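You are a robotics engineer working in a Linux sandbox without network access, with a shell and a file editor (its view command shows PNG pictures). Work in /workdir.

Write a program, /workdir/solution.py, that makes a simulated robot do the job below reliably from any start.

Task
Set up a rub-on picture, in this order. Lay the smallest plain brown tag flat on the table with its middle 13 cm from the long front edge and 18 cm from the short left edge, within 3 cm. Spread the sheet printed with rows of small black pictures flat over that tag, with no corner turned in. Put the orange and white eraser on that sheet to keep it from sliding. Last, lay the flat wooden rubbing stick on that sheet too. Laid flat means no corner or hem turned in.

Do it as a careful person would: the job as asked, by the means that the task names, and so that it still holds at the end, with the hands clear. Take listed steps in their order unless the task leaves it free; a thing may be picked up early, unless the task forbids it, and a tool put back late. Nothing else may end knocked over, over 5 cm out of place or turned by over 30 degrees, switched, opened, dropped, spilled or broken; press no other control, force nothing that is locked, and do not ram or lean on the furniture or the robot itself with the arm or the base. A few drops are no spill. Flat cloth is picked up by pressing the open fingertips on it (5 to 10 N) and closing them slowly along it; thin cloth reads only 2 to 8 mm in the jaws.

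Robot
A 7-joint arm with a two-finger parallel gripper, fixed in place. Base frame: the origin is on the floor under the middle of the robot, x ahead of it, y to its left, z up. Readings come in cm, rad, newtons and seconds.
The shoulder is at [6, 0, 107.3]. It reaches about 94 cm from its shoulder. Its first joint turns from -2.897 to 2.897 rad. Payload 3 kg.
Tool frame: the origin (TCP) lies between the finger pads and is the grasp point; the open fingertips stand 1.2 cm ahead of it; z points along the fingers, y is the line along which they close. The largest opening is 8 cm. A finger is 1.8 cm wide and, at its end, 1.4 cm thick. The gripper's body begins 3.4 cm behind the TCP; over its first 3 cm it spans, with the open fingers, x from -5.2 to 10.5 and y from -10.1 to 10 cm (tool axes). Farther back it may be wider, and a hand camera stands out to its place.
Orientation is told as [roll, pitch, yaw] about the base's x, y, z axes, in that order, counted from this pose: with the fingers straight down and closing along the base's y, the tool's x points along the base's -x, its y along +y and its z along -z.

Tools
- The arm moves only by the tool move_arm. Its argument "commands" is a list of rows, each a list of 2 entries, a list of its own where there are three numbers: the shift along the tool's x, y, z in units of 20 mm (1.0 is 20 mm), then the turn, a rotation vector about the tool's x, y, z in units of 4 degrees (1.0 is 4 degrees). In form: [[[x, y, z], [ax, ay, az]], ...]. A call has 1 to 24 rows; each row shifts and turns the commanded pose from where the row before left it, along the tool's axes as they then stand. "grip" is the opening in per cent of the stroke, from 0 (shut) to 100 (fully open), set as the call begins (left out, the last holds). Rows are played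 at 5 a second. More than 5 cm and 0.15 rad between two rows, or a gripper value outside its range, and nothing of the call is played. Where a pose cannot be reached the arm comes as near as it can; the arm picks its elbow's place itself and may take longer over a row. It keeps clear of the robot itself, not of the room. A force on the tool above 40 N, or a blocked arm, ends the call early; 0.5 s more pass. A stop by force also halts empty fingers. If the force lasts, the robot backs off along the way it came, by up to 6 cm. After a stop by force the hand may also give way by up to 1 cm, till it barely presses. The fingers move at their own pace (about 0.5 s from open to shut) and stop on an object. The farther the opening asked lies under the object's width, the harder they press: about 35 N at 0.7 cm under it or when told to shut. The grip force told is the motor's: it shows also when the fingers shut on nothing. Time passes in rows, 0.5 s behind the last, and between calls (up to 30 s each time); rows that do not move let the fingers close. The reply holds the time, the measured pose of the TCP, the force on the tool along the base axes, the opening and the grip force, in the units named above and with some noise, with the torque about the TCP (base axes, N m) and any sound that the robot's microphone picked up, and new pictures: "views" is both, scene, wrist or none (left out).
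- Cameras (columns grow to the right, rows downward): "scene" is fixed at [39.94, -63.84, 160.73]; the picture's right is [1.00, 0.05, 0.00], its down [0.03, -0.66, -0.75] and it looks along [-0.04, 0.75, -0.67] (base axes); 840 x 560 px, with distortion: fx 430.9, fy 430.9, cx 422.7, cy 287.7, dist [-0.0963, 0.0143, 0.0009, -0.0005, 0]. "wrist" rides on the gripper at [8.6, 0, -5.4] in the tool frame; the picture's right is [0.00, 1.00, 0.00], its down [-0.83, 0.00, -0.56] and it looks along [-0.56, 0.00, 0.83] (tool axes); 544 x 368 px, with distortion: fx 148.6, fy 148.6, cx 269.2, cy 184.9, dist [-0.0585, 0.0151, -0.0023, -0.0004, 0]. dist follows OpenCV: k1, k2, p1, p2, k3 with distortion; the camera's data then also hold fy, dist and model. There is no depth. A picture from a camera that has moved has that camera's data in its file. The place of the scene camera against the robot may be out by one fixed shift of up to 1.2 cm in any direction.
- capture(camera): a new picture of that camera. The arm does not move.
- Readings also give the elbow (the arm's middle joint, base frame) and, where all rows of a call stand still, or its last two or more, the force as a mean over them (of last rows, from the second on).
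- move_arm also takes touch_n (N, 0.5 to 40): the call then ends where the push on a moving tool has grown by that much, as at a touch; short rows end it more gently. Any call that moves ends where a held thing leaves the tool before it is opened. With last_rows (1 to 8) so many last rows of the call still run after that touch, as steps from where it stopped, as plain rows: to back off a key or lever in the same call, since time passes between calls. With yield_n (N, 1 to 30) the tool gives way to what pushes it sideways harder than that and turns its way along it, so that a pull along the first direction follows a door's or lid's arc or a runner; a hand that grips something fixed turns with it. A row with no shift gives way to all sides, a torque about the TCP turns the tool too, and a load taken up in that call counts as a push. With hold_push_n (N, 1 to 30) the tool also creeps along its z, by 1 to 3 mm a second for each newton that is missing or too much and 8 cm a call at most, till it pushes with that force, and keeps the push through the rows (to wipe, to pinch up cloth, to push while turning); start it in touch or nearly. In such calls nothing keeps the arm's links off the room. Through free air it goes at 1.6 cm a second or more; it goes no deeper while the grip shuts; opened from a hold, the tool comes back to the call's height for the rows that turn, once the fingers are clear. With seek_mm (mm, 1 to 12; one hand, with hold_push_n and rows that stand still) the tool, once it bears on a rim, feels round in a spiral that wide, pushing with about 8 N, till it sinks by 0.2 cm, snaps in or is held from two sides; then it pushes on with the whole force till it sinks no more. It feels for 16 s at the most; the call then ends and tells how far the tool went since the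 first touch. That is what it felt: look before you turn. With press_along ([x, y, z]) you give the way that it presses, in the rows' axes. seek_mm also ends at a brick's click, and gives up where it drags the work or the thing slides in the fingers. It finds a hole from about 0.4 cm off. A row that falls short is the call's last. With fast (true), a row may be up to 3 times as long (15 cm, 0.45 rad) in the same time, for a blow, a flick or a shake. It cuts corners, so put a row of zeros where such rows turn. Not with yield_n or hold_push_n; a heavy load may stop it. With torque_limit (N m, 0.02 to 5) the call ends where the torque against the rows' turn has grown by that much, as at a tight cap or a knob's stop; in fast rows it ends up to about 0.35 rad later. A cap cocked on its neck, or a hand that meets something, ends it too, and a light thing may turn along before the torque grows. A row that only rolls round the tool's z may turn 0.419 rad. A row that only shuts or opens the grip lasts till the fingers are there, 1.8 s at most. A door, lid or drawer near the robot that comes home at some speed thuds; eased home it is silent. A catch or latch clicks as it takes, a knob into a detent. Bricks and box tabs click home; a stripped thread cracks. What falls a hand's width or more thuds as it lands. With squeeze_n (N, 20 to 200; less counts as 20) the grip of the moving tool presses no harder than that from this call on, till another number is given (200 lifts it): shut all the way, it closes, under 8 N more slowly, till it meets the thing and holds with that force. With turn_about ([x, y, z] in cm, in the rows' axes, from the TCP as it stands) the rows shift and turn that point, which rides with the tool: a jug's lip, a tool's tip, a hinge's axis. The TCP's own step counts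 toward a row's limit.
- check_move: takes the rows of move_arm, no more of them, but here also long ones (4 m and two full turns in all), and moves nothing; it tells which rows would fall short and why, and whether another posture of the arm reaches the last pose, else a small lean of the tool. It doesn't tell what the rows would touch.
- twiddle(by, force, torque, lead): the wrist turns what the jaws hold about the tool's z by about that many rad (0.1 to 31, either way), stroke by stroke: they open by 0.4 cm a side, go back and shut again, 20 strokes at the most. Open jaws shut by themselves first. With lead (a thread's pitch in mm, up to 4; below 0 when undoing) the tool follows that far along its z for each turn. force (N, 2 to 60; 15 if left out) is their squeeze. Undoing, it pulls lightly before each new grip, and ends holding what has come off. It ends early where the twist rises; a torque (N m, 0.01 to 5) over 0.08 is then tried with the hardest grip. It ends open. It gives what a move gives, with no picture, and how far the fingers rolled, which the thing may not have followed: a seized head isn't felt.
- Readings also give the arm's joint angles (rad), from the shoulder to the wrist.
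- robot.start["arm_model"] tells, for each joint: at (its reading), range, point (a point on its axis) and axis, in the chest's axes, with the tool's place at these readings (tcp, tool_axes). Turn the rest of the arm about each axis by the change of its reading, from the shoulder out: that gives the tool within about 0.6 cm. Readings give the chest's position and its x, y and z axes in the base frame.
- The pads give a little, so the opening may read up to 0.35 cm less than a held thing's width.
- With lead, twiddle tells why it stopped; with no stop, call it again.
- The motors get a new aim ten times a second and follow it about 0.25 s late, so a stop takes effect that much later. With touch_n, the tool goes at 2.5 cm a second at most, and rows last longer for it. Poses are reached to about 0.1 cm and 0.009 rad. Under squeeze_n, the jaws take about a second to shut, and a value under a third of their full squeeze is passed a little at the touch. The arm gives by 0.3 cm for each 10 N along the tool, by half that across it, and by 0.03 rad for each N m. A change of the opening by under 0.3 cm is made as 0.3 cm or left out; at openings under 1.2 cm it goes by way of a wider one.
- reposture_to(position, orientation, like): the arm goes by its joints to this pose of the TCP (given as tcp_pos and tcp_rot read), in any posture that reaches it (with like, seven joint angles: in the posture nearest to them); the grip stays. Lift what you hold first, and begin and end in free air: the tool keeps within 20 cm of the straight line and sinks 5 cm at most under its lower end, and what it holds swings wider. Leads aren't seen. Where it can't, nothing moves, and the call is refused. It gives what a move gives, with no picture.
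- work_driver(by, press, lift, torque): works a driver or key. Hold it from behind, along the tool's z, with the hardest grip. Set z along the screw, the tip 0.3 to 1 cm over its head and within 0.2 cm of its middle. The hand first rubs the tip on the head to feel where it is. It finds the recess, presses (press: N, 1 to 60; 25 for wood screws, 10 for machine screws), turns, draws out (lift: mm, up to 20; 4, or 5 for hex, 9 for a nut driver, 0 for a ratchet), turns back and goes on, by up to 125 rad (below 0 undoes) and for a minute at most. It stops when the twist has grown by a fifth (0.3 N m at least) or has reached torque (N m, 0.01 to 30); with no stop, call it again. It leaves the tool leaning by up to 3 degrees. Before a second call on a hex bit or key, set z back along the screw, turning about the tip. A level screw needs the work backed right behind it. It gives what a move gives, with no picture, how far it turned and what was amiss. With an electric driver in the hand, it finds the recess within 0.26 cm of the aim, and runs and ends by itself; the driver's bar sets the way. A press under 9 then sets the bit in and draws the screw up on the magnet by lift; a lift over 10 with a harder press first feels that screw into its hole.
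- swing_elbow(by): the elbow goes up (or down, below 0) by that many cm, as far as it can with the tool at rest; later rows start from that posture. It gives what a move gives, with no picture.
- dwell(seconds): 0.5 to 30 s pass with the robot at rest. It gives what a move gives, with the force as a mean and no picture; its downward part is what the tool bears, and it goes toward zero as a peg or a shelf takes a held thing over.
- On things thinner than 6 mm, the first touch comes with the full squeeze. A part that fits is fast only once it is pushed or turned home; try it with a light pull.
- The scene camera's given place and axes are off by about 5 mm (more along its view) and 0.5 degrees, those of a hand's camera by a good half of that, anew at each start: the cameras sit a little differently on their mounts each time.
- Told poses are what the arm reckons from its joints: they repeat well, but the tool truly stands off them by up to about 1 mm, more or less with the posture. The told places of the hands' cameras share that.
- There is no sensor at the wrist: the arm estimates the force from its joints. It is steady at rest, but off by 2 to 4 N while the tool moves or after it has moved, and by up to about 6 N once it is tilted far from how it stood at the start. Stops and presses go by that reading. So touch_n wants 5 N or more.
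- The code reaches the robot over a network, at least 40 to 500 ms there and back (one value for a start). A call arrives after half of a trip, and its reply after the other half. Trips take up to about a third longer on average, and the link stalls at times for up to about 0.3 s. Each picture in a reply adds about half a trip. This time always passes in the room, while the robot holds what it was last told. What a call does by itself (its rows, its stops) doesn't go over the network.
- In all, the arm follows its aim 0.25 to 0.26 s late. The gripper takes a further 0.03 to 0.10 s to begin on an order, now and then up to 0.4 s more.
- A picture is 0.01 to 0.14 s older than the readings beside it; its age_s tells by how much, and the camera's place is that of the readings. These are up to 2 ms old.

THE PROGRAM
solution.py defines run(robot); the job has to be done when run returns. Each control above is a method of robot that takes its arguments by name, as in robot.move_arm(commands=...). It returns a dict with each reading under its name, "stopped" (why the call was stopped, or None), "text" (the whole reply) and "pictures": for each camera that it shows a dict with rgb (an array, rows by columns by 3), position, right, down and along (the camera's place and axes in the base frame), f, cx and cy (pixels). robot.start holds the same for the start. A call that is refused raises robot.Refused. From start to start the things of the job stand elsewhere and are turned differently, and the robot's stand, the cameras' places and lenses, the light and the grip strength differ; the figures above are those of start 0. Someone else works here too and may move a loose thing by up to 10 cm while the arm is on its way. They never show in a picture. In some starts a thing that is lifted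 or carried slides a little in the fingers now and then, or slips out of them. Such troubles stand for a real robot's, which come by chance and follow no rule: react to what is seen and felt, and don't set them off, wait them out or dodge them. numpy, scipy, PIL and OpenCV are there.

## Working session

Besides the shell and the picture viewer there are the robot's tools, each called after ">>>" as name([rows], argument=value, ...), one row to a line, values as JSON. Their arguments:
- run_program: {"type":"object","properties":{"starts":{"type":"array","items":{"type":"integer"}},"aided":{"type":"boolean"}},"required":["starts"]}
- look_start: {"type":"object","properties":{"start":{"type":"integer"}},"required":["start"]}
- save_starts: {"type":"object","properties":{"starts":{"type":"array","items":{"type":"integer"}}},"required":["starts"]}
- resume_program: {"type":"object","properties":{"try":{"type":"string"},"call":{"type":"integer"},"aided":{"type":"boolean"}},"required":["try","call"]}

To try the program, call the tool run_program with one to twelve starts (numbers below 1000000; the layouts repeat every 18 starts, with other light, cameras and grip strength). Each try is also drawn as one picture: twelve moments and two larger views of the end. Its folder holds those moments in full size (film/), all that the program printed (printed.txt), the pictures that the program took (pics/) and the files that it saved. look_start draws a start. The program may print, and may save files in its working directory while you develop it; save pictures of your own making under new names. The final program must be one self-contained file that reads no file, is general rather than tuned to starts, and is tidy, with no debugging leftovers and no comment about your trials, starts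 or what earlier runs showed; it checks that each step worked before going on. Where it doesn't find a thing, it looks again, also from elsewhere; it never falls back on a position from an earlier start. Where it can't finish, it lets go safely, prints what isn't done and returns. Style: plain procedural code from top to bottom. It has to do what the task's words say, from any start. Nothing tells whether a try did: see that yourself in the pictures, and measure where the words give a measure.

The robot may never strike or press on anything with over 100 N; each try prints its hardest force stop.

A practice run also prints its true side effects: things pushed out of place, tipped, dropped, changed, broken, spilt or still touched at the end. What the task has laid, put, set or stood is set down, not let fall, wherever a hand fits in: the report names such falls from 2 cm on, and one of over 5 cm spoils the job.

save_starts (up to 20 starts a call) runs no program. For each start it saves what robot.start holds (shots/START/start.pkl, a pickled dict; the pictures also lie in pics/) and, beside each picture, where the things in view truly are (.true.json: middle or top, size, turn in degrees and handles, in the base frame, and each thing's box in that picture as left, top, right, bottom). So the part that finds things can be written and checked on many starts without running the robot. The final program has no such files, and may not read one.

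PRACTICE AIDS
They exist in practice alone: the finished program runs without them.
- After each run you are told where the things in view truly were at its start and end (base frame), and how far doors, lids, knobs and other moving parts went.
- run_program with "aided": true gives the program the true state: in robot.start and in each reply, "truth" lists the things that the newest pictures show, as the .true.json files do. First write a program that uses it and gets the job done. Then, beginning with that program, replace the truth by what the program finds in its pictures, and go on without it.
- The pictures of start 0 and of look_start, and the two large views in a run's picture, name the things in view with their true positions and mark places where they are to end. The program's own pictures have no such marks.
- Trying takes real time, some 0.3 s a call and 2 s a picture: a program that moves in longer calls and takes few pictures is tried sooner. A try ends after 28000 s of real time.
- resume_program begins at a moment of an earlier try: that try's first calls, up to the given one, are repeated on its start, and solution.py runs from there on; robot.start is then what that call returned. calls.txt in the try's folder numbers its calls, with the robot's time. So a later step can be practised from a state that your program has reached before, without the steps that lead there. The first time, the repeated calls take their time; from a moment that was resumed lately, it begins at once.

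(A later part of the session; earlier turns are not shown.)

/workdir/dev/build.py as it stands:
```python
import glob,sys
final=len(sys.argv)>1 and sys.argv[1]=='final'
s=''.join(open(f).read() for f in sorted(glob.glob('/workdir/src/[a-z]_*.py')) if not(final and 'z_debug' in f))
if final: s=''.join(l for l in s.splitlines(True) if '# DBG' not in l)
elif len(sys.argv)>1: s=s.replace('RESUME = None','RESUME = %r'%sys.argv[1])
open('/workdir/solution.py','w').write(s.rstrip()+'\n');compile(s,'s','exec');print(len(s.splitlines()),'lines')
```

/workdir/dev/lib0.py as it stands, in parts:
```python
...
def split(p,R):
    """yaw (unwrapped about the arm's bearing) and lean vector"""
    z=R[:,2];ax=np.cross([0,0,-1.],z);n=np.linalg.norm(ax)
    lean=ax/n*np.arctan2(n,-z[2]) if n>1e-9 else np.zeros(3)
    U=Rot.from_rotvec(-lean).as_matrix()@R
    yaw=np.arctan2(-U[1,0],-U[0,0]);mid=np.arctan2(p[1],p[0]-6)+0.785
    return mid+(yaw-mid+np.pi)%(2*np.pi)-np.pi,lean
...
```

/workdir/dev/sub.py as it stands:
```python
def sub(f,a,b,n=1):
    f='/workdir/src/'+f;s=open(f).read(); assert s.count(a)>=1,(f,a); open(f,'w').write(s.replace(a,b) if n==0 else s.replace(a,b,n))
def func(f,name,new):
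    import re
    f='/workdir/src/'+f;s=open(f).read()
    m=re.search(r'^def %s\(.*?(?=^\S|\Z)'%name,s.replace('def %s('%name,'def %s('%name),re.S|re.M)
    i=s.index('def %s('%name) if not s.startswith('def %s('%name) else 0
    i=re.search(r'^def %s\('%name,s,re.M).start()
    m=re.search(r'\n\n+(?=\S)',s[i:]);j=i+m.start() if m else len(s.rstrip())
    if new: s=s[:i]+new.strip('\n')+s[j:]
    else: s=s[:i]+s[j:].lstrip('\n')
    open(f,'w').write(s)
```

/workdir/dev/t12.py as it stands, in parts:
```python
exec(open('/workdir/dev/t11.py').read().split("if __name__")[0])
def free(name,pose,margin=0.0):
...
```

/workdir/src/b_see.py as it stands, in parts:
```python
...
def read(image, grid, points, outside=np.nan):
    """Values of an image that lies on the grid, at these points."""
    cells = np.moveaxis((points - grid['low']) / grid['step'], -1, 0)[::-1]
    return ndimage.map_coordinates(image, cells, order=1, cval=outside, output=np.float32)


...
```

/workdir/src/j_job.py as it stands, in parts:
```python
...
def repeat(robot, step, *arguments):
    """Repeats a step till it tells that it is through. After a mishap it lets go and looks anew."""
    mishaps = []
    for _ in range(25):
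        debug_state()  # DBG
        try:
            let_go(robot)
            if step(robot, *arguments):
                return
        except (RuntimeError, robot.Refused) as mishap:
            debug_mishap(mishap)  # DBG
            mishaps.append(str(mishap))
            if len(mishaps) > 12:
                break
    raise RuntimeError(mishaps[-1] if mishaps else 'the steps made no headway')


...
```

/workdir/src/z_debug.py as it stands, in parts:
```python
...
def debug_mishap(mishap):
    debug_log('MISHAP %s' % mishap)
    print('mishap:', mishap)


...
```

>>> run_program(starts=[153,154,155,156,157,158,159,160,161], aided=true)

```text
start 153: the program ran to its end; ended at 316 s after 161 calls; force stops 0; side effects: none; picture: runs/028_start153/film.png
truly, at the start (base frame, cm): small tag middle [36.4, 73.2, 90.1], turned -45.0 degrees; near left table corner top [14.1, 45.3, 90.0], turned -45.0 degrees; rub-on transfer sheet middle [36.1, 29.0, 90.0], its own corners [[24.6, 23.2, 90.1], [37.7, 16.2, 90.0], [47.5, 34.8, 90.0], [34.5, 41.7, 90.1]], 100% lying open; eraser middle [54.6, 47.9, 90.6], turned -127.0 degrees; wooden rubbing stick middle [50.9, 18.4, 93.1], turned -45.0 degrees; mister button middle [22.3, 69.6, 103.4], slid to -0.0 (shut 0.0, open 0.7)
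truly, at the end (base frame, cm): small tag middle [14.2, 45.2, 90.1], turned -135.0 degrees; near left table corner top [14.1, 45.3, 90.0], turned -45.0 degrees; rub-on transfer sheet middle [14.4, 45.0, 90.2], its own corners [[1.8, 42.9, 90.0], [12.2, 32.4, 90.0], [27.1, 47.2, 90.0], [16.6, 57.7, 90.0]], 100% lying open; eraser middle [12.5, 47.0, 90.9], turned -135.0 degrees; wooden rubbing stick middle [16.6, 42.7, 90.4], turned 45.0 degrees; mister button middle [22.3, 69.6, 103.4], slid to -0.0 (shut 0.0, open 0.7); cotton rag middle [38.1, 53.6, 90.1], its own corners [[27.3, 56.7, 90.1], [42.2, 43.5, 90.1], [42.6, 43.7, 90.3], [27.6, 56.6, 90.3]], 53% lying open; water mister middle [22.3, 69.6, 96.0], turned -45.0 degrees
truly, parts that move: mister button slides from 0 (shut) to 7 (open) mm: -0 at the start, -0 to -0 on the way, -0 at the end
Done.

start 154: the program ran to its end; ended at 434 s after 195 calls; force stops 0; side effects: none; picture: runs/028_start154/film.png
truly, at the start (base frame, cm): small tag middle [21.3, 61.9, 90.1], turned -45.0 degrees; near left table corner top [14.1, 52.3, 90.0], turned -45.0 degrees; rub-on transfer sheet middle [36.1, 36.1, 90.0], its own corners [[24.6, 30.3, 90.1], [37.7, 23.3, 90.0], [47.5, 41.9, 90.0], [34.5, 48.8, 90.1]], 100% lying open; eraser middle [28.6, 54.6, 90.6], turned 71.0 degrees; wooden rubbing stick middle [50.9, 25.5, 93.1], turned -45.0 degrees; mister button middle [22.3, 76.7, 103.4], slid to -0.0 (shut 0.0, open 0.7); water mister middle [22.3, 76.7, 96.0], turned -45.0 degrees
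truly, at the end (base frame, cm): small tag middle [14.4, 52.1, 90.1], turned -136.0 degrees; near left table corner top [14.1, 52.3, 90.0], turned -45.0 degrees; rub-on transfer sheet middle [14.8, 52.0, 90.2], its own corners [[2.1, 50.0, 90.0], [12.3, 39.4, 90.0], [27.5, 53.9, 90.0], [17.2, 64.6, 90.0]], 100% lying open; eraser middle [13.2, 54.0, 90.9], turned 44.0 degrees; wooden rubbing stick middle [17.1, 49.6, 90.4], turned -137.0 degrees; mister button middle [22.3, 76.7, 103.4], slid to -0.0 (shut 0.0, open 0.7); cotton rag middle [38.1, 60.7, 90.1], its own corners [[27.3, 63.7, 90.1], [42.2, 50.5, 90.1], [42.6, 50.8, 90.3], [27.6, 63.7, 90.3]], 53% lying open; water mister middle [22.3, 76.7, 96.0], turned -45.0 degrees
truly, parts that move: mister button slides from 0 (shut) to 7 (open) mm: -0 at the start, -0 to -0 on the way, -0 at the end
mishap: a move was stopped: stopped in row 9: the held thing left the tool; the commanded pose is now the measured one
Done.

start 155: the program ran to its end; ended at 463 s after 205 calls; force stops 0; side effects: none; picture: runs/028_start155/film.png
truly, at the start (base frame, cm): small tag middle [39.0, 82.1, 90.1], turned -45.0 degrees; near left table corner top [17.7, 55.9, 90.0], turned -45.0 degrees; rub-on transfer sheet middle [39.6, 39.6, 90.0], its own corners [[28.1, 33.8, 90.1], [41.2, 26.9, 90.0], [51.1, 45.4, 90.0], [38.0, 52.3, 90.1]], 100% lying open; eraser middle [67.3, 43.8, 90.6], turned 121.0 degrees; wooden rubbing stick middle [54.4, 29.0, 93.1], turned -45.0 degrees; sanding block middle [54.4, 29.0, 91.5], turned 45.0 degrees
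truly, at the end (base frame, cm): small tag middle [18.0, 55.7, 90.1], turned -135.0 degrees; near left table corner top [17.7, 55.9, 90.0], turned -45.0 degrees; rub-on transfer sheet middle [17.5, 56.2, 90.2], its own corners [[4.9, 53.8, 90.0], [15.5, 43.5, 90.0], [30.1, 58.6, 90.0], [19.4, 68.9, 90.0]], 100% lying open; eraser middle [16.6, 57.4, 90.9], turned 46.0 degrees; wooden rubbing stick middle [20.6, 53.2, 90.4], turned 47.0 degrees; mister button middle [25.8, 80.3, 103.4], slid to -0.0 (shut 0.0, open 0.7); cotton rag middle [41.6, 64.2, 90.1], its own corners [[30.9, 67.3, 90.1], [45.7, 54.1, 90.1], [46.2, 54.3, 90.3], [31.2, 67.2, 90.3]], 53% lying open; water mister middle [25.8, 80.3, 96.0], turned -45.0 degrees
truly, parts that move: mister button slides from 0 (shut) to 7 (open) mm: -0 at the start, -0 to -0 on the way, -0 at the end
mishap: a move was stopped: stopped in row 16: the held thing left the tool; the commanded pose is now the measured one
mishap: a move was stopped: stopped in row 20: the held thing left the tool; the commanded pose is now the measured one
Done.

start 156: the program ran to its end; ended at 442 s after 198 calls; force stops 0; side effects: none; picture: runs/028_start156/film.png
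truly, at the start (base frame, cm): small tag middle [33.9, 76.5, 90.1], turned -45.0 degrees; near left table corner top [17.7, 55.9, 90.0], turned -45.0 degrees; rub-on transfer sheet middle [39.6, 39.6, 90.0], its own corners [[28.1, 33.8, 90.1], [41.2, 26.9, 90.0], [51.1, 45.4, 90.0], [38.0, 52.3, 90.1]], 100% lying open; eraser middle [60.1, 38.0, 90.6], turned -110.0 degrees; wooden rubbing stick middle [54.4, 29.0, 93.1], turned -45.0 degrees; mister button middle [25.8, 80.3, 103.4], slid to -0.0 (shut 0.0, open 0.7); cotton rag middle [41.6, 64.2, 90.1], its own corners [[30.9, 67.3, 90.1], [45.7, 54.1, 90.1], [46.2, 54.3, 90.3], [31.2, 67.2, 90.3]], 53% lying open; water mister middle [25.8, 80.3, 96.0], turned -45.0 degrees; sanding block middle [54.4, 29.0, 91.5], turned 45.0 degrees; sponge middle [54.8, 70.4, 91.6]
truly, at the end (base frame, cm): small tag middle [17.9, 55.8, 90.1], turned -136.0 degrees; near left table corner top [17.7, 55.9, 90.0], turned -45.0 degrees; rub-on transfer sheet middle [17.3, 56.4, 90.2], its own corners [[4.6, 54.3, 90.0], [15.0, 43.7, 90.0], [29.9, 58.5, 90.0], [19.6, 69.0, 90.0]], 100% lying open; eraser middle [16.3, 57.2, 90.9], turned -135.0 degrees; wooden rubbing stick middle [20.3, 53.4, 90.4], turned 45.0 degrees; cotton rag middle [41.6, 64.2, 90.1], its own corners [[30.9, 67.3, 90.1], [45.7, 54.1, 90.1], [46.2, 54.3, 90.3], [31.2, 67.2, 90.3]], 53% lying open; water mister middle [25.8, 80.3, 96.0], turned -45.0 degrees
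truly, parts that move: mister button slides from 0 (shut) to 7 (open) mm: -0 at the start, -0 to -0 on the way, -0 at the end
mishap: a move was stopped: stopped in row 22: the held thing left the tool; the commanded pose is now the measured one
mishap: a move was stopped: stopped in row 15: the held thing left the tool; the commanded pose is now the measured one
mishap: the stick is not where it was
Done.

start 157: the program ran to its end; ended at 714 s after 293 calls; force stops 0; side effects: none; picture: runs/028_start157/film.png
truly, at the start (base frame, cm): small tag middle [18.1, 61.0, 90.1], turned -45.0 degrees; near left table corner top [14.1, 45.3, 90.0], turned -45.0 degrees; rub-on transfer sheet middle [36.1, 29.0, 90.0], its own corners [[24.6, 23.2, 90.1], [37.7, 16.3, 90.0], [47.5, 34.8, 90.0], [34.4, 41.7, 90.1]], 100% lying open; eraser middle [66.0, 34.9, 90.6], turned 129.0 degrees; wooden rubbing stick middle [50.9, 18.4, 93.1], turned -45.0 degrees; sanding block middle [50.9, 18.4, 91.5], turned 45.0 degrees; cotton rag middle [38.1, 53.6, 90.1], its own corners [[27.3, 56.7, 90.1], [42.2, 43.5, 90.1], [42.6, 43.7, 90.3], [27.6, 56.6, 90.3]], 53% lying open; sponge middle [51.2, 59.8, 91.6]; white backing paper middle [63.2, 44.7, 90.0], its own corners [[50.5, 42.6, 90.0], [60.9, 32.1, 90.0], [75.9, 46.8, 90.0], [65.6, 57.3, 90.0]], 100% lying open; mister button middle [22.2, 69.7, 103.4], slid to -0.0 (shut 0.0, open 0.7)
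truly, at the end (base frame, cm): small tag middle [14.4, 45.1, 90.1], turned -135.0 degrees; near left table corner top [14.1, 45.3, 90.0], turned -45.0 degrees; rub-on transfer sheet middle [14.5, 45.0, 90.2], its own corners [[1.9, 42.6, 90.0], [12.5, 32.3, 90.0], [27.2, 47.3, 90.0], [16.6, 57.6, 90.0]], 100% lying open; eraser middle [13.0, 46.8, 90.9], turned 45.0 degrees; wooden rubbing stick middle [16.9, 42.7, 90.4], turned 45.0 degrees; mister button middle [22.2, 69.7, 103.4], slid to -0.0 (shut 0.0, open 0.7); cotton rag middle [38.1, 53.6, 90.1], its own corners [[27.3, 56.7, 90.1], [42.2, 43.5, 90.1], [42.6, 43.7, 90.3], [27.6, 56.6, 90.3]], 53% lying open; water mister middle [22.2, 69.7, 96.0], turned -45.0 degrees
truly, parts that move: mister button slides from 0 (shut) to 7 (open) mm: -0 at the start, -0 to -0 on the way, -0 at the end
mishap: a move was stopped: stopped in row 20: the held thing left the tool; the commanded pose is now the measured one
mishap: a move was stopped: stopped in row 7: the held thing left the tool; the commanded pose is now the measured one
mishap: a move was stopped: stopped in row 10: the held thing left the tool; the commanded pose is now the measured one
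mishap: a move was stopped: stopped in row 20: the held thing left the tool; the commanded pose is now the measured one
Done.

start 158: the program ran to its end; ended at 341 s after 161 calls; force stops 0; side effects: none; picture: runs/028_start158/film.png
truly, at the start (base frame, cm): small tag middle [31.5, 83.7, 90.1], turned -45.0 degrees; near left table corner top [14.1, 59.4, 90.0], turned -45.0 degrees; rub-on transfer sheet middle [36.1, 43.1, 90.0], its own corners [[24.6, 37.3, 90.1], [37.7, 30.4, 90.0], [47.5, 48.9, 90.0], [34.5, 55.9, 90.1]], 100% lying open; eraser middle [56.7, 41.3, 90.6], turned -162.0 degrees; wooden rubbing stick middle [50.9, 32.5, 93.1], turned -45.0 degrees; sanding block middle [50.9, 32.5, 91.5], turned 45.0 degrees
truly, at the end (base frame, cm): small tag middle [13.7, 59.5, 90.1], turned -133.0 degrees; near left table corner top [14.1, 59.4, 90.0], turned -45.0 degrees; rub-on transfer sheet middle [13.8, 59.2, 90.2], its own corners [[1.3, 56.4, 90.0], [12.2, 46.5, 90.0], [26.3, 62.0, 90.0], [15.4, 71.9, 90.0]], 100% lying open; eraser middle [12.0, 60.6, 90.9], turned -133.0 degrees; wooden rubbing stick middle [15.9, 56.6, 90.4], turned 48.0 degrees; mister button middle [22.3, 83.8, 103.4], slid to -0.0 (shut 0.0, open 0.7); cotton rag middle [38.1, 67.7, 90.1], its own corners [[27.3, 70.8, 90.1], [42.2, 57.6, 90.1], [42.6, 57.9, 90.3], [27.6, 70.8, 90.3]], 53% lying open; water mister middle [22.3, 83.8, 96.0], turned -45.0 degrees
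truly, parts that move: mister button slides from 0 (shut) to 7 (open) mm: -0 at the start, -0 to -0 on the way, -0 at the end
Done.

start 159: the program ran to its end; ended at 326 s after 161 calls; force stops 0; side effects: none; picture: runs/028_start159/film.png
truly, at the start (base frame, cm): small tag middle [82.4, 28.9, 90.1], turned -90.0 degrees; near left table corner top [47.0, 27.0, 90.0], turned -90.0 degrees; rub-on transfer sheet middle [51.0, 0.0, 90.0], its own corners [[38.8, 4.0, 90.1], [43.1, -10.2, 90.0], [63.2, -4.0, 90.0], [58.9, 10.1, 90.1]], 100% lying open; eraser middle [66.8, -12.5, 90.6], turned -149.0 degrees; wooden rubbing stick middle [54.0, -18.0, 93.1], turned -90.0 degrees; mister button middle [70.0, 38.5, 103.4], slid to -0.0 (shut 0.0, open 0.7); water mister middle [70.0, 38.5, 96.0], turned -90.0 degrees
truly, at the end (base frame, cm): small tag middle [46.9, 27.1, 90.1], turned 179.0 degrees; near left table corner top [47.0, 27.0, 90.0], turned -90.0 degrees; rub-on transfer sheet middle [47.2, 27.0, 90.2], its own corners [[36.8, 34.4, 90.0], [36.7, 19.6, 90.0], [57.7, 19.5, 90.0], [57.8, 34.3, 90.0]], 100% lying open; eraser middle [47.5, 29.6, 90.9], turned 180.0 degrees; wooden rubbing stick middle [47.1, 23.7, 90.4], turned 0.0 degrees; mister button middle [70.0, 38.5, 103.4], slid to -0.0 (shut 0.0, open 0.7); cotton rag middle [69.8, 16.0, 90.1], its own corners [[64.4, 25.7, 90.1], [65.6, 5.9, 90.1], [66.1, 5.8, 90.3], [64.6, 25.5, 90.3]], 53% lying open; water mister middle [70.0, 38.5, 96.0], turned -90.0 degrees
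truly, parts that move: mister button slides from 0 (shut) to 7 (open) mm: -0 at the start, -0 to -0 on the way, -0 at the end
Done.

start 160: the program ran to its end; ended at 378 s after 182 calls; force stops 0; side effects: none; picture: runs/028_start160/film.png
truly, at the start (base frame, cm): small tag middle [42.1, 85.1, 90.1], turned -45.0 degrees; near left table corner top [14.1, 52.3, 90.0], turned -45.0 degrees; rub-on transfer sheet middle [36.1, 36.1, 90.0], its own corners [[24.6, 30.3, 90.1], [37.7, 23.3, 90.0], [47.5, 41.9, 90.0], [34.5, 48.8, 90.1]], 100% lying open; eraser middle [28.6, 52.4, 90.6], turned 75.0 degrees; wooden rubbing stick middle [50.9, 25.5, 93.1], turned -45.0 degrees; mister button middle [22.3, 76.7, 103.4], slid to -0.0 (shut 0.0, open 0.7); cotton rag middle [38.1, 60.7, 90.1], its own corners [[27.3, 63.7, 90.1], [42.2, 50.5, 90.1], [42.6, 50.8, 90.3], [27.6, 63.7, 90.3]], 53% lying open; water mister middle [22.3, 76.7, 96.0], turned -45.0 degrees
truly, at the end (base frame, cm): small tag middle [14.4, 52.3, 90.1], turned -136.0 degrees; near left table corner top [14.1, 52.3, 90.0], turned -45.0 degrees; rub-on transfer sheet middle [14.8, 52.3, 90.2], its own corners [[2.2, 50.1, 90.0], [12.7, 39.7, 90.0], [27.5, 54.6, 90.0], [17.0, 65.0, 90.0]], 100% lying open; eraser middle [13.4, 54.2, 90.9], turned 45.0 degrees; wooden rubbing stick middle [17.4, 50.0, 90.4], turned -135.0 degrees; cotton rag middle [38.1, 60.7, 90.1], its own corners [[27.3, 63.7, 90.1], [42.2, 50.5, 90.1], [42.6, 50.8, 90.3], [27.6, 63.7, 90.3]], 53% lying open; water mister middle [22.3, 76.7, 96.0], turned -45.0 degrees
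truly, parts that move: mister button slides from 0 (shut) to 7 (open) mm: -0 at the start, -0 to -0 on the way, -0 at the end
Done.

start 161: the program ran to its end; ended at 408 s after 182 calls; force stops 0; side effects: none; picture: runs/028_start161/film.png
truly, at the start (base frame, cm): small tag middle [31.8, 83.5, 90.1], turned -45.0 degrees; near left table corner top [14.1, 59.4, 90.0], turned -45.0 degrees; rub-on transfer sheet middle [36.0, 43.1, 90.0], its own corners [[24.6, 37.3, 90.1], [37.7, 30.4, 90.0], [47.5, 49.0, 90.0], [34.4, 55.9, 90.1]], 100% lying open; eraser middle [54.3, 47.3, 90.6], turned 101.0 degrees; wooden rubbing stick middle [50.9, 32.5, 93.1], turned -45.0 degrees; sanding block middle [50.9, 32.5, 91.5], turned 45.0 degrees; cotton rag middle [38.1, 67.8, 90.1], its own corners [[27.3, 70.8, 90.1], [42.2, 57.6, 90.1], [42.6, 57.9, 90.3], [27.6, 70.8, 90.3]], 53% lying open
truly, at the end (base frame, cm): small tag middle [14.2, 59.3, 90.1], turned -135.0 degrees; near left table corner top [14.1, 59.4, 90.0], turned -45.0 degrees; rub-on transfer sheet middle [14.2, 59.1, 90.2], its own corners [[1.5, 57.1, 90.0], [11.8, 46.5, 90.0], [26.9, 61.2, 90.0], [16.5, 71.8, 90.0]], 100% lying open; eraser middle [12.6, 60.9, 90.9], turned 45.0 degrees; wooden rubbing stick middle [16.6, 56.8, 90.4], turned 45.0 degrees; mister button middle [22.2, 83.8, 103.4], slid to -0.0 (shut 0.0, open 0.7); cotton rag middle [38.1, 67.8, 90.1], its own corners [[27.3, 70.8, 90.1], [42.2, 57.6, 90.1], [42.6, 57.9, 90.3], [27.6, 70.8, 90.3]], 53% lying open; water mister middle [22.2, 83.8, 96.0], turned -45.0 degrees
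truly, parts that move: mister button slides from 0 (shut) to 7 (open) mm: -0 at the start, -0 to -0 on the way, -0 at the end
mishap: a move was stopped: stopped in row 5: the held thing left the tool; the commanded pose is now the measured one
Done.
```

```bash
cd /workdir; cat > dev/drags.py <<'EOF'
import glob,re,sys,numpy as np
for f in sorted(glob.glob('runs/0[12][0-9]_start*/log.txt')):
    if int(f[5:8])<int(sys.argv[1]): continue
    L=open(f).read().splitlines()
    for i,l in enumerate(L):
        m=re.match(r'PLAN tag drag c\S+ off\[(.*?)\] yaw(\S+) tilt(\S+) skew0 from \((.*?)\) to \((.*?)\)',l)
        if not m: continue
        j=i+1
        while j<len(L) and not L[j].startswith('STATE'): j+=1
        if any('MISHAP' in x for x in L[i:j]): continue
        s=next((x for x in L[j:j+12] if 'see tag' in x),None)
        if not s or 'truth (' not in s: continue
        a=np.array(m[4].split(),float);b=np.array(m[5].split(),float);t=np.array(s.split('truth (')[1].rstrip(')').split(),float)
        if a[1]-b[1]<12: continue
        th=np.radians(t[2]);pts=np.array([[-5,-3],[3,-3],[5,-1]]);u=t[0]+pts[:,0]*np.cos(th)-pts[:,1]*np.sin(th)
        print(f[5:-8].ljust(14),m[1].ljust(11),m[2],m[3].ljust(2),a,b[:2],'->',t,'right %.1f'%u.max())
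EOF
python dev/drags.py 16; grep -E "PLAN|MISHAP" runs/028_start157/log.txt | cut -c1-110
```

```text
016_start12    -0.8 -2.2   175 6  [14.5 38.8 91. ] [14.6 21.8] -> [14.6 22.9 88. ] right 17.7
016_start14    -0.8 -2.    162 24 [12.6 42.4 90. ] [14.6 22.4] -> [14.4 24.5 89. ] right 17.5
016_start15     1.1 -2.    186 12 [15.8 48.3 90. ] [13.9 22.3] -> [14.1 25.4 78. ] right 17.7
016_start17    -0.8 -2.    162 24 [13.1 42.5 90. ] [14.2 22.5] -> [13.9 24.3 88. ] right 17.0
016_start19     0.5 -1.7   162 18 [15.1 45.2 90. ] [14.2 22.2] -> [14.4 24.8 83. ] right 17.7
016_start21    -3.1 -2.2   174 18 [16.3 52.3 90. ] [14.4 22.3] -> [14.4 23.1 89. ] right 17.5
016_start5     -0.8 -2.1   161 18 [ 20.2  48.5 101. ] [14.3 23.5] -> [14.7 30.  88. ] right 17.8
016_start7     -0.9 -2.4   198 18 [15.7 49.9 90. ] [14.7 21.9] -> [14.8 23.9 87. ] right 18.0
017_start1      0. -2.     174 0  [15.1 45.3 90. ] [14.3 22.3] -> [14.4 26.5 88. ] right 17.5
017_start15     1.1 -2.    186 12 [15.7 48.3 90. ] [13.8 22.3] -> [14. 25. 75.] right 17.7
017_start9      1.3 -2.2   174 6  [13.6 48.5 90. ] [14.6 22.5] -> [14.3 25.  76. ] right 17.9
017_start9     -2. -2.     128 0  [14.4 35.1 92. ] [14.5 22.1] -> [ 14.   23.7 104. ] right 18.1
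018_start1      0. -2.     174 0  [15.2 45.2 90. ] [14.3 22.2] -> [14.2 26.1 86. ] right 17.4
018_start15     1.1 -2.    186 12 [15.8 48.3 90. ] [13.9 22.3] -> [14.1 25.3 76. ] right 17.7
018_start9      0. -2.     174 0  [13.6 48.5 90. ] [14.6 22.5] -> [14. 27. 87.] right 17.2
019_start14    -1.  -1.9   162 24 [12.7 42.5 90. ] [13.8 22.5] -> [13.4 24.3 90. ] right 16.4
019_start5     -0.9 -2.    162 24 [15.3 49.2 90. ] [14.4 22.2] -> [14.  36.4 83. ] right 17.3
019_start5     -0.8 -2.5   155 6  [14.1 36.  83. ] [14.2 23. ] -> [14.4 24.9 82. ] right 17.8
020_start124   -0.9 -2.    160 24 [14.2 49.6 88. ] [14.3 22.6] -> [14.2 25.3 84. ] right 17.5
020_start5     -0.9 -2.    162 24 [15.4 49.2 90. ] [14.5 22.2] -> [13.8 31.2 83. ] right 17.1
020_start9      1.3 -2.2   174 6  [13.7 48.5 90. ] [13.8 22.5] -> [13.6 25.  73. ] right 17.3
021_start109    1.3 -2.2   174 6  [15.3 45.3 90. ] [14.4 22.3] -> [14.3 24.9 76. ] right 17.9
021_start112    1.3 -1.9   162 18 [14.9 43.6 90. ] [14.2 21.6] -> [14.3 24.5 82. ] right 17.7
021_start120    1.4 -2.    151 12 [14.5 38.9 91. ] [14.5 21.9] -> [14.6 24.6 84. ] right 17.9
022_start125   -0.8 -2.    162 24 [13.2 42.3 90. ] [14.3 22.3] -> [14.1 25.1 86. ] right 17.3
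022_start2     -2. -2.     121 0  [13.2 33.2 97. ] [15.2 21.2] -> [15.  23.1 97. ] right 18.6
023_start143   -0.8 -2.    162 24 [13.1 42.3 90. ] [14.2 22.3] -> [14.3 23.9 89. ] right 17.4
027_start145    0. -2.     174 0  [15.2 45.3 90. ] [14.3 22.3] -> [14.3 27.  87. ] right 17.5
027_start147   -3.1 -2.2   174 18 [16.4 52.3 90. ] [14.5 22.3] -> [15.7 24.2 75. ] right 19.4
027_start148    1.3 -1.9   163 18 [15.  43.6 91. ] [14.3 21.6] -> [14.5 24.4 83. ] right 17.8
027_start149   -0.9 -2.    162 24 [15.4 49.2 90. ] [14.5 22.2] -> [14.8 24.7 87. ] right 18.0
027_start151   -0.9 -1.6   174 18 [15.8 49.9 90. ] [14.8 21.9] -> [15.  24.6 86. ] right 18.2
028_start153    1.3 -2.2   174 6  [13.7 48.5 90. ] [14.7 22.5] -> [14.6 25.  75. ] right 18.3
028_start155   -2.9 -2.    162 24 [14.2 46.5 90. ] [14.3 22.5] -> [12.7 31.9 93. ] right 16.0
028_start156   -0.8 -2.2   175 6  [14.5 38.9 91. ] [14.5 21.9] -> [14.3 23.2 88. ] right 17.4
028_start158   -1.  -1.9   162 24 [12.8 42.3 90. ] [14.8 22.3] -> [14.5 24.5 88. ] right 17.6
028_start159    1.1 -2.    186 12 [15.7 48.3 90. ] [13.8 22.3] -> [14.1 25.5 78. ] right 17.7
028_start161   -0.8 -2.    162 24 [13.2 42.4 90. ] [14.3 22.4] -> [14.1 24.7 87. ] right 17.3
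PLAN tag carry c1.2 off[-2.  0.] yaw90 tilt0 skew0 from (9.4 27.0 90) to (18.0 13.0 45)
PLAN tag carry c0.2 off[-0.3  0. ] yaw224 tilt0 skew0 from (18.1 13.1 44) to (18.0 13.0 0)
PLAN tag carry c0.2 off[-0.3  0. ] yaw168 tilt0 skew0 from (15.9 22.5 -12) to (18.0 13.0 0)
PLAN eraser carry c0.6 off[-1.  0.] yaw171 tilt0 skew0 from (61.6 42.2 171) to (15.6 13.1 90)
MISHAP a move was stopped: stopped in row 20: the held thing left the tool; the commanded pose is now the meas
PLAN eraser carry c1.0 off[0. 0.] yaw90 tilt0 skew0 from (62.4 37.2 90) to (15.6 13.1 90)
MISHAP a move was stopped: stopped in row 7: the held thing left the tool; the commanded pose is now the measu
PLAN eraser carry c0.0 off[0. 0.] yaw92 tilt0 skew0 from (56.0 30.8 92) to (15.6 13.1 90)
MISHAP a move was stopped: stopped in row 10: the held thing left the tool; the commanded pose is now the meas
PLAN eraser carry c0.0 off[0. 0.] yaw90 tilt0 skew0 from (46.1 24.0 90) to (15.6 13.1 90)
PLAN stick carry c0.0 off[0. 0.] yaw-0 tilt0 skew0 from (62.7 20.0 -0) to (21.3 13.1 90)
MISHAP a move was stopped: stopped in row 20: the held thing left the tool; the commanded pose is now the meas
PLAN stick drag c0.0 off[-1.  0.] yaw90 tilt0 skew0 from (27.5 12.3 90) to (30.5 12.3 90)
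PLAN stick carry c0.0 off[0. 0.] yaw90 tilt0 skew0 from (30.0 13.5 90) to (21.3 13.1 90)
```

```bash
cd /workdir; cat > /tmp/e4.py <<'EOF'
import sys
sys.path.insert(0,'/workdir/dev')
from sub import *
sub('j_job.py','''            debug_mishap(mishap)  # DBG
''','''            debug_mishap(mishap)  # DBG
            print('Looking again, as', mishap)
''')
sub('z_debug.py',"    print('mishap:', mishap)\n","")
EOF
python /tmp/e4.py; python dev/build.py final; python dev/lint.py; cp solution.py dev/final_v1.py; sed -n '/^def repeat/,$p' solution.py
```

```text
1550 lines
unused global run
[]
[]
def repeat(robot, step, *arguments):
    """Repeats a step till it tells that it is through. After a mishap it lets go and looks anew."""
    mishaps = []
    for _ in range(25):
        try:
            let_go(robot)
            if step(robot, *arguments):
                return
        except (RuntimeError, robot.Refused) as mishap:
            print('Looking again, as', mishap)
            mishaps.append(str(mishap))
            if len(mishaps) > 12:
                break
    raise RuntimeError(mishaps[-1] if mishaps else 'the steps made no headway')


def left_to_do():
    if 'heights' not in state:
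        return ['all of the job']
    checks = {'the tag on its spot': tag_laid(), 'the sheet over the tag': sheet_spread(),
              "the sheet's corners flat": state['sheet_flat'],
              'the eraser on the sheet': on_sheet('eraser'), 'the stick on the sheet': on_sheet('stick')}
    return [part for part, done in checks.items() if not done]


def run(robot):
    shoulder = np.array(robot.start['chest position'], float) + robot.start['arm_model']['point'][0]
    state.clear()
    state.update(origin=np.zeros(3), angle=0.0, mount=np.zeros(6), shoulder=shoulder, things={},
                 held=None, missed_at=np.inf, tag_covered=False, sheet_flat=False, travel=robot.start['tcp_pos'][2])
    note(robot.start)
    try:
        survey(robot)
        feel_table(robot)
        state['tag_target'] = tag_target()
        for _ in range(4):
            if not (tag_laid() and state['tag_covered']):
                repeat(robot, tag_step)
            repeat(robot, sheet_step)
            for name in ('eraser', 'stick'):
                if tag_laid() and sheet_spread():
                    repeat(robot, weight_step, name)
            if not left_to_do():
                break
    except Exception as trouble:
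        print('Stopped:', trouble)
        with contextlib.suppress(RuntimeError, robot.Refused):
            let_go(robot)
    undone = left_to_do()
    print('Not done: ' + '; '.join(undone) if undone else 'Done.')
```

>>> run_program(starts=[1008,1009,1010,1011,1012,1013,1014,1015,1016])

```text
start 1008: the program ran to its end; ended at 362 s after 169 calls; force stops 0; side effects: none; picture: runs/029_start1008/film.png
truly, at the start (base frame, cm): small tag middle [18.2, 60.4, 90.1], turned -45.0 degrees; near left table corner top [14.1, 45.3, 90.0], turned -45.0 degrees; rub-on transfer sheet middle [36.1, 29.0, 90.0], its own corners [[24.6, 23.2, 90.1], [37.7, 16.2, 90.0], [47.5, 34.8, 90.0], [34.5, 41.7, 90.1]], 100% lying open; eraser middle [55.2, 29.3, 90.6], turned 17.0 degrees; wooden rubbing stick middle [50.9, 18.4, 93.1], turned -45.0 degrees; cotton rag middle [38.1, 53.6, 90.1], its own corners [[27.3, 56.7, 90.1], [42.2, 43.5, 90.1], [42.6, 43.7, 90.3], [27.6, 56.6, 90.3]], 53% lying open; sponge middle [51.3, 59.8, 91.6]; mister button middle [22.3, 69.6, 103.4], slid to -0.0 (shut 0.0, open 0.7); sanding block middle [50.9, 18.4, 91.5], turned 45.0 degrees; white backing paper middle [63.3, 44.7, 90.0], its own corners [[50.6, 42.6, 90.0], [60.9, 32.0, 90.0], [76.0, 46.7, 90.0], [65.6, 57.3, 90.0]], 100% lying open; water mister middle [22.3, 69.6, 96.0], turned -45.0 degrees
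truly, at the end (base frame, cm): small tag middle [14.3, 45.3, 90.1], turned -135.0 degrees; near left table corner top [14.1, 45.3, 90.0], turned -45.0 degrees; rub-on transfer sheet middle [14.7, 45.3, 90.2], its own corners [[2.0, 43.2, 90.0], [12.3, 32.6, 90.0], [27.3, 47.3, 90.0], [17.0, 57.9, 90.0]], 100% lying open; eraser middle [12.8, 47.3, 90.9], turned 45.0 degrees; wooden rubbing stick middle [17.2, 43.2, 90.4], turned 45.0 degrees; mister button middle [22.3, 69.6, 103.4], slid to -0.0 (shut 0.0, open 0.7); cotton rag middle [38.1, 53.6, 90.1], its own corners [[27.3, 56.7, 90.1], [42.2, 43.5, 90.1], [42.6, 43.7, 90.3], [27.6, 56.6, 90.3]], 53% lying open; water mister middle [22.3, 69.6, 96.0], turned -45.0 degrees
truly, parts that move: mister button slides from 0 (shut) to 7 (open) mm: -0 at the start, -0 to -0 on the way, -0 at the end
Looking again, as the tag is not where it was
Looking again, as a move was stopped: stopped in row 3: the held thing left the tool; the commanded pose is now the measured one
Done.

start 1009: the program ran to its end; ended at 325 s after 161 calls; force stops 0; side effects: none; picture: runs/029_start1009/film.png
truly, at the start (base frame, cm): small tag middle [35.3, 69.9, 90.1], turned -45.0 degrees; near left table corner top [14.1, 45.3, 90.0], turned -45.0 degrees; rub-on transfer sheet middle [36.1, 29.0, 90.0], its own corners [[24.6, 23.2, 90.1], [37.7, 16.2, 90.0], [47.5, 34.8, 90.0], [34.5, 41.7, 90.1]], 100% lying open; eraser middle [52.0, 44.5, 90.6], turned -72.0 degrees; wooden rubbing stick middle [50.9, 18.4, 93.1], turned -45.0 degrees; sanding block middle [50.9, 18.4, 91.5], turned 45.0 degrees
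truly, at the end (base frame, cm): small tag middle [14.5, 45.0, 90.1], turned -135.0 degrees; near left table corner top [14.1, 45.3, 90.0], turned -45.0 degrees; rub-on transfer sheet middle [14.5, 45.0, 90.2], its own corners [[1.8, 42.9, 90.0], [12.2, 32.4, 90.0], [27.2, 47.1, 90.0], [16.8, 57.6, 90.0]], 100% lying open; eraser middle [12.9, 46.5, 90.9], turned -136.0 degrees; wooden rubbing stick middle [17.0, 42.7, 90.4], turned 45.0 degrees; water mister middle [22.3, 69.6, 96.0], turned -45.0 degrees; cotton rag middle [38.1, 53.6, 90.1], its own corners [[27.3, 56.7, 90.1], [42.2, 43.5, 90.1], [42.6, 43.7, 90.3], [27.6, 56.6, 90.3]], 53% lying open
truly, parts that move: mister button slides from 0 (shut) to 7 (open) mm: -0 at the start, -0 to -0 on the way, -0 at the end
Done.

start 1010: the program ran to its end; ended at 361 s after 172 calls; force stops 0; side effects: none; picture: runs/029_start1010/film.png
truly, at the start (base frame, cm): small tag middle [17.5, 67.5, 90.1], turned -45.0 degrees; near left table corner top [14.1, 52.3, 90.0], turned -45.0 degrees; rub-on transfer sheet middle [36.1, 36.1, 90.0], its own corners [[24.6, 30.3, 90.1], [37.7, 23.3, 90.0], [47.5, 41.9, 90.0], [34.5, 48.8, 90.1]], 100% lying open; eraser middle [49.4, 48.4, 90.6], turned 5.0 degrees; wooden rubbing stick middle [50.9, 25.5, 93.1], turned -45.0 degrees; sanding block middle [50.9, 25.5, 91.5], turned 45.0 degrees; cotton rag middle [38.1, 60.7, 90.1], its own corners [[27.3, 63.7, 90.1], [42.2, 50.5, 90.1], [42.6, 50.8, 90.3], [27.6, 63.7, 90.3]], 53% lying open; sponge middle [51.3, 66.8, 91.6]; white backing paper middle [63.3, 51.7, 90.0], its own corners [[50.6, 49.7, 90.0], [60.9, 39.1, 90.0], [76.0, 53.8, 90.0], [65.6, 64.4, 90.0]], 100% lying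 open; water mister middle [22.3, 76.7, 96.0], turned -45.0 degrees
truly, at the end (base frame, cm): small tag middle [14.4, 52.1, 90.1], turned -135.0 degrees; near left table corner top [14.1, 52.3, 90.0], turned -45.0 degrees; rub-on transfer sheet middle [14.6, 52.0, 90.2], its own corners [[2.0, 49.9, 90.0], [12.4, 39.3, 90.0], [27.3, 54.1, 90.0], [16.9, 64.6, 90.0]], 100% lying open; eraser middle [12.9, 53.5, 90.9], turned 44.0 degrees; wooden rubbing stick middle [16.9, 49.4, 90.4], turned 45.0 degrees; mister button middle [22.3, 76.7, 103.4], slid to -0.0 (shut 0.0, open 0.7); cotton rag middle [38.1, 60.7, 90.1], its own corners [[27.3, 63.7, 90.1], [42.2, 50.5, 90.1], [42.6, 50.8, 90.3], [27.6, 63.7, 90.3]], 53% lying open; water mister middle [22.3, 76.7, 96.0], turned -45.0 degrees
truly, parts that move: mister button slides from 0 (shut) to 7 (open) mm: -0 at the start, -0 to -0 on the way, -0 at the end
Looking again, as the tag is not where it was
Done.

start 1011: the program ran to its end; ended at 354 s after 175 calls; force stops 0; side effects: none; picture: runs/029_start1011/film.png
truly, at the start (base frame, cm): small tag middle [41.2, 81.1, 90.1], turned -45.0 degrees; near left table corner top [14.1, 52.3, 90.0], turned -45.0 degrees; rub-on transfer sheet middle [36.0, 36.1, 90.0], its own corners [[24.6, 30.3, 90.1], [37.7, 23.3, 90.0], [47.5, 41.9, 90.0], [34.4, 48.8, 90.1]], 100% lying open; eraser middle [52.9, 54.6, 90.6], turned -176.0 degrees; wooden rubbing stick middle [50.9, 25.5, 93.1], turned -45.0 degrees
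truly, at the end (base frame, cm): small tag middle [14.1, 52.3, 90.1], turned -135.0 degrees; near left table corner top [14.1, 52.3, 90.0], turned -45.0 degrees; rub-on transfer sheet middle [14.1, 52.3, 90.2], its own corners [[1.4, 50.1, 90.0], [11.9, 39.6, 90.0], [26.7, 54.4, 90.0], [16.2, 64.9, 90.0]], 100% lying open; eraser middle [12.3, 53.8, 90.9], turned -135.0 degrees; wooden rubbing stick middle [16.1, 49.5, 90.4], turned 45.0 degrees; mister button middle [22.2, 76.7, 103.4], slid to -0.0 (shut 0.0, open 0.7); cotton rag middle [38.1, 60.7, 90.1], its own corners [[27.3, 63.8, 90.1], [42.2, 50.6, 90.1], [42.6, 50.8, 90.3], [27.6, 63.7, 90.3]], 53% lying open; water mister middle [22.2, 76.7, 96.0], turned -45.0 degrees
truly, parts that move: mister button slides from 0 (shut) to 7 (open) mm: -0 at the start, -0 to -0 on the way, -0 at the end
Looking again, as a move was stopped: stopped in row 12: the held thing left the tool; the commanded pose is now the measured one
Done.

start 1012: the program ran to its end; ended at 355 s after 161 calls; force stops 0; side effects: none; picture: runs/029_start1012/film.png
truly, at the start (base frame, cm): small tag middle [41.0, 75.9, 90.1], turned -45.0 degrees; near left table corner top [21.2, 52.3, 90.0], turned -45.0 degrees; rub-on transfer sheet middle [43.1, 36.1, 90.0], its own corners [[31.7, 30.3, 90.1], [44.7, 23.3, 90.0], [54.6, 41.9, 90.0], [41.5, 48.8, 90.1]], 100% lying open; eraser middle [41.4, 54.0, 90.6], turned -49.0 degrees; wooden rubbing stick middle [58.0, 25.5, 93.1], turned -45.0 degrees; sanding block middle [58.0, 25.5, 91.5], turned 45.0 degrees; cotton rag middle [45.2, 60.7, 90.1], its own corners [[34.4, 63.7, 90.1], [49.3, 50.5, 90.1], [49.7, 50.8, 90.3], [34.7, 63.7, 90.3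]], 53% lying open
truly, at the end (base frame, cm): small tag middle [21.2, 52.4, 90.1], turned -135.0 degrees; near left table corner top [21.2, 52.3, 90.0], turned -45.0 degrees; rub-on transfer sheet middle [21.3, 52.2, 90.2], its own corners [[8.6, 50.1, 90.0], [19.0, 39.6, 90.0], [33.9, 54.3, 90.0], [23.5, 64.9, 90.0]], 100% lying open; eraser middle [19.5, 54.2, 90.9], turned -135.0 degrees; wooden rubbing stick middle [23.5, 49.7, 90.4], turned 45.0 degrees; cotton rag middle [45.2, 60.7, 90.1], its own corners [[34.4, 63.8, 90.1], [49.3, 50.5, 90.1], [49.7, 50.8, 90.3], [34.7, 63.7, 90.3]], 53% lying open; water mister middle [29.3, 76.7, 96.0], turned -45.0 degrees
truly, parts that move: mister button slides from 0 (shut) to 7 (open) mm: -0 at the start, -0 to -0 on the way, -0 at the end
Done.

start 1013: the program ran to its end; ended at 340 s after 160 calls; force stops 0; side effects: none; picture: runs/029_start1013/film.png
truly, at the start (base frame, cm): small tag middle [88.3, 29.4, 90.1], turned -90.0 degrees; near left table corner top [52.0, 27.0, 90.0], turned -90.0 degrees; rub-on transfer sheet middle [56.0, 0.0, 90.0], its own corners [[43.8, 4.0, 90.1], [48.1, -10.1, 90.0], [68.2, -4.0, 90.0], [63.9, 10.1, 90.1]], 100% lying open; eraser middle [75.4, -0.2, 90.6], turned -8.0 degrees; wooden rubbing stick middle [59.0, -18.0, 93.1], turned -90.0 degrees
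truly, at the end (base frame, cm): small tag middle [52.3, 26.9, 90.1], turned -180.0 degrees; near left table corner top [52.0, 27.0, 90.0], turned -90.0 degrees; rub-on transfer sheet middle [52.2, 26.6, 90.2], its own corners [[41.6, 33.9, 90.0], [41.8, 19.1, 90.0], [62.8, 19.3, 90.0], [62.6, 34.1, 90.0]], 100% lying open; eraser middle [52.2, 29.2, 90.9], turned 0.0 degrees; wooden rubbing stick middle [52.0, 23.3, 90.4], turned 0.0 degrees; mister button middle [75.0, 38.5, 103.4], slid to -0.0 (shut 0.0, open 0.7); cotton rag middle [74.8, 16.0, 90.1], its own corners [[69.4, 25.8, 90.1], [70.6, 5.9, 90.1], [71.1, 5.8, 90.3], [69.6, 25.5, 90.3]], 53% lying open; water mister middle [75.0, 38.5, 96.0], turned -90.0 degrees
truly, parts that move: mister button slides from 0 (shut) to 7 (open) mm: -0 at the start, -0 to -0 on the way, -0 at the end
Done.

start 1014: the program ran to its end; ended at 332 s after 160 calls; force stops 0; side effects: none; picture: runs/029_start1014/film.png
truly, at the start (base frame, cm): small tag middle [32.9, 69.8, 90.1], turned -45.0 degrees; near left table corner top [21.2, 52.3, 90.0], turned -45.0 degrees; rub-on transfer sheet middle [43.1, 36.1, 90.0], its own corners [[31.7, 30.3, 90.1], [44.7, 23.3, 90.0], [54.6, 41.9, 90.0], [41.5, 48.8, 90.1]], 100% lying open; eraser middle [65.0, 41.6, 90.6], turned -163.0 degrees; wooden rubbing stick middle [58.0, 25.5, 93.1], turned -45.0 degrees
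truly, at the end (base frame, cm): small tag middle [21.2, 52.5, 90.1], turned -136.0 degrees; near left table corner top [21.2, 52.3, 90.0], turned -45.0 degrees; rub-on transfer sheet middle [21.4, 52.5, 90.2], its own corners [[8.7, 50.5, 90.0], [19.0, 39.9, 90.0], [34.1, 54.5, 90.0], [23.8, 65.1, 90.0]], 100% lying open; eraser middle [19.7, 54.1, 90.9], turned -136.0 degrees; wooden rubbing stick middle [23.6, 50.0, 90.4], turned 45.0 degrees; mister button middle [29.3, 76.7, 103.4], slid to -0.0 (shut 0.0, open 0.7); cotton rag middle [45.1, 60.7, 90.1], its own corners [[34.4, 63.8, 90.1], [49.3, 50.6, 90.1], [49.7, 50.8, 90.3], [34.7, 63.7, 90.3]], 53% lying open; water mister middle [29.3, 76.7, 96.0], turned -45.0 degrees
truly, parts that move: mister button slides from 0 (shut) to 7 (open) mm: -0 at the start, -0 to -0 on the way, -0 at the end
Done.

start 1015: the program ran to its end; ended at 423 s after 204 calls; force stops 0; side effects: none; picture: runs/029_start1015/film.png
truly, at the start (base frame, cm): small tag middle [38.9, 79.8, 90.1], turned -45.0 degrees; near left table corner top [14.1, 52.3, 90.0], turned -45.0 degrees; rub-on transfer sheet middle [36.0, 36.1, 90.0], its own corners [[24.6, 30.3, 90.1], [37.7, 23.3, 90.0], [47.5, 41.9, 90.0], [34.4, 48.8, 90.1]], 100% lying open; eraser middle [29.5, 48.0, 90.6], turned 64.0 degrees; wooden rubbing stick middle [50.9, 25.5, 93.1], turned -45.0 degrees; sanding block middle [50.9, 25.5, 91.5], turned 45.0 degrees; cotton rag middle [38.1, 60.7, 90.1], its own corners [[27.3, 63.8, 90.1], [42.2, 50.6, 90.1], [42.6, 50.8, 90.3], [27.6, 63.7, 90.3]], 53% lying open
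truly, at the end (base frame, cm): small tag middle [14.3, 52.3, 90.1], turned -135.0 degrees; near left table corner top [14.1, 52.3, 90.0], turned -45.0 degrees; rub-on transfer sheet middle [14.8, 52.0, 90.2], its own corners [[2.1, 49.9, 90.0], [12.5, 39.4, 90.0], [27.4, 54.2, 90.0], [17.0, 64.7, 90.0]], 100% lying open; eraser middle [13.1, 54.1, 90.9], turned 45.0 degrees; wooden rubbing stick middle [16.8, 49.5, 90.4], turned 44.0 degrees; cotton rag middle [38.1, 60.7, 90.1], its own corners [[27.3, 63.8, 90.1], [42.2, 50.6, 90.1], [42.6, 50.8, 90.3], [27.6, 63.7, 90.3]], 53% lying open; water mister middle [22.2, 76.7, 96.0], turned -45.0 degrees
truly, parts that move: mister button slides from 0 (shut) to 7 (open) mm: -0 at the start, -0 to -0 on the way, -0 at the end
Looking again, as the tag is not where it was
Done.

start 1016: the program ran to its end; ended at 298 s after 148 calls; force stops 0; side effects: none; picture: runs/029_start1016/film.png
truly, at the start (base frame, cm): small tag middle [23.5, 66.5, 90.1], turned -45.0 degrees; near left table corner top [14.1, 52.3, 90.0], turned -45.0 degrees; rub-on transfer sheet middle [36.1, 36.1, 90.0], its own corners [[24.6, 30.3, 90.1], [37.7, 23.3, 90.0], [47.5, 41.9, 90.0], [34.5, 48.8, 90.1]], 100% lying open; eraser middle [61.4, 62.5, 90.6], turned 163.0 degrees; wooden rubbing stick middle [50.9, 25.5, 93.1], turned -45.0 degrees; sanding block middle [50.9, 25.5, 91.5], turned 45.0 degrees; cotton rag middle [38.1, 60.7, 90.1], its own corners [[27.3, 63.7, 90.1], [42.2, 50.5, 90.1], [42.6, 50.8, 90.3], [27.6, 63.7, 90.3]], 53% lying open; white backing paper middle [63.3, 51.7, 90.0], its own corners [[50.6, 49.7, 90.0], [60.9, 39.1, 90.0], [76.0, 53.8, 90.0], [65.6, 64.4, 90.0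]], 100% lying open
truly, at the end (base frame, cm): small tag middle [13.9, 52.6, 90.1], turned -134.0 degrees; near left table corner top [14.1, 52.3, 90.0], turned -45.0 degrees; rub-on transfer sheet middle [14.0, 52.5, 90.2], its own corners [[1.5, 49.8, 90.0], [12.3, 39.8, 90.0], [26.6, 55.2, 90.0], [15.7, 65.3, 90.0]], 100% lying open; eraser middle [12.5, 54.3, 90.9], turned -133.0 degrees; wooden rubbing stick middle [16.4, 50.3, 90.4], turned 47.0 degrees; mister button middle [22.3, 76.7, 103.4], slid to -0.0 (shut 0.0, open 0.7); cotton rag middle [38.1, 60.7, 90.1], its own corners [[27.3, 63.7, 90.1], [42.2, 50.5, 90.1], [42.6, 50.8, 90.3], [27.6, 63.7, 90.3]], 53% lying open; water mister middle [22.3, 76.7, 96.0], turned -45.0 degrees
truly, parts that move: mister button slides from 0 (shut) to 7 (open) mm: -0 at the start, -0 to -0 on the way, -0 at the end
Done.
```

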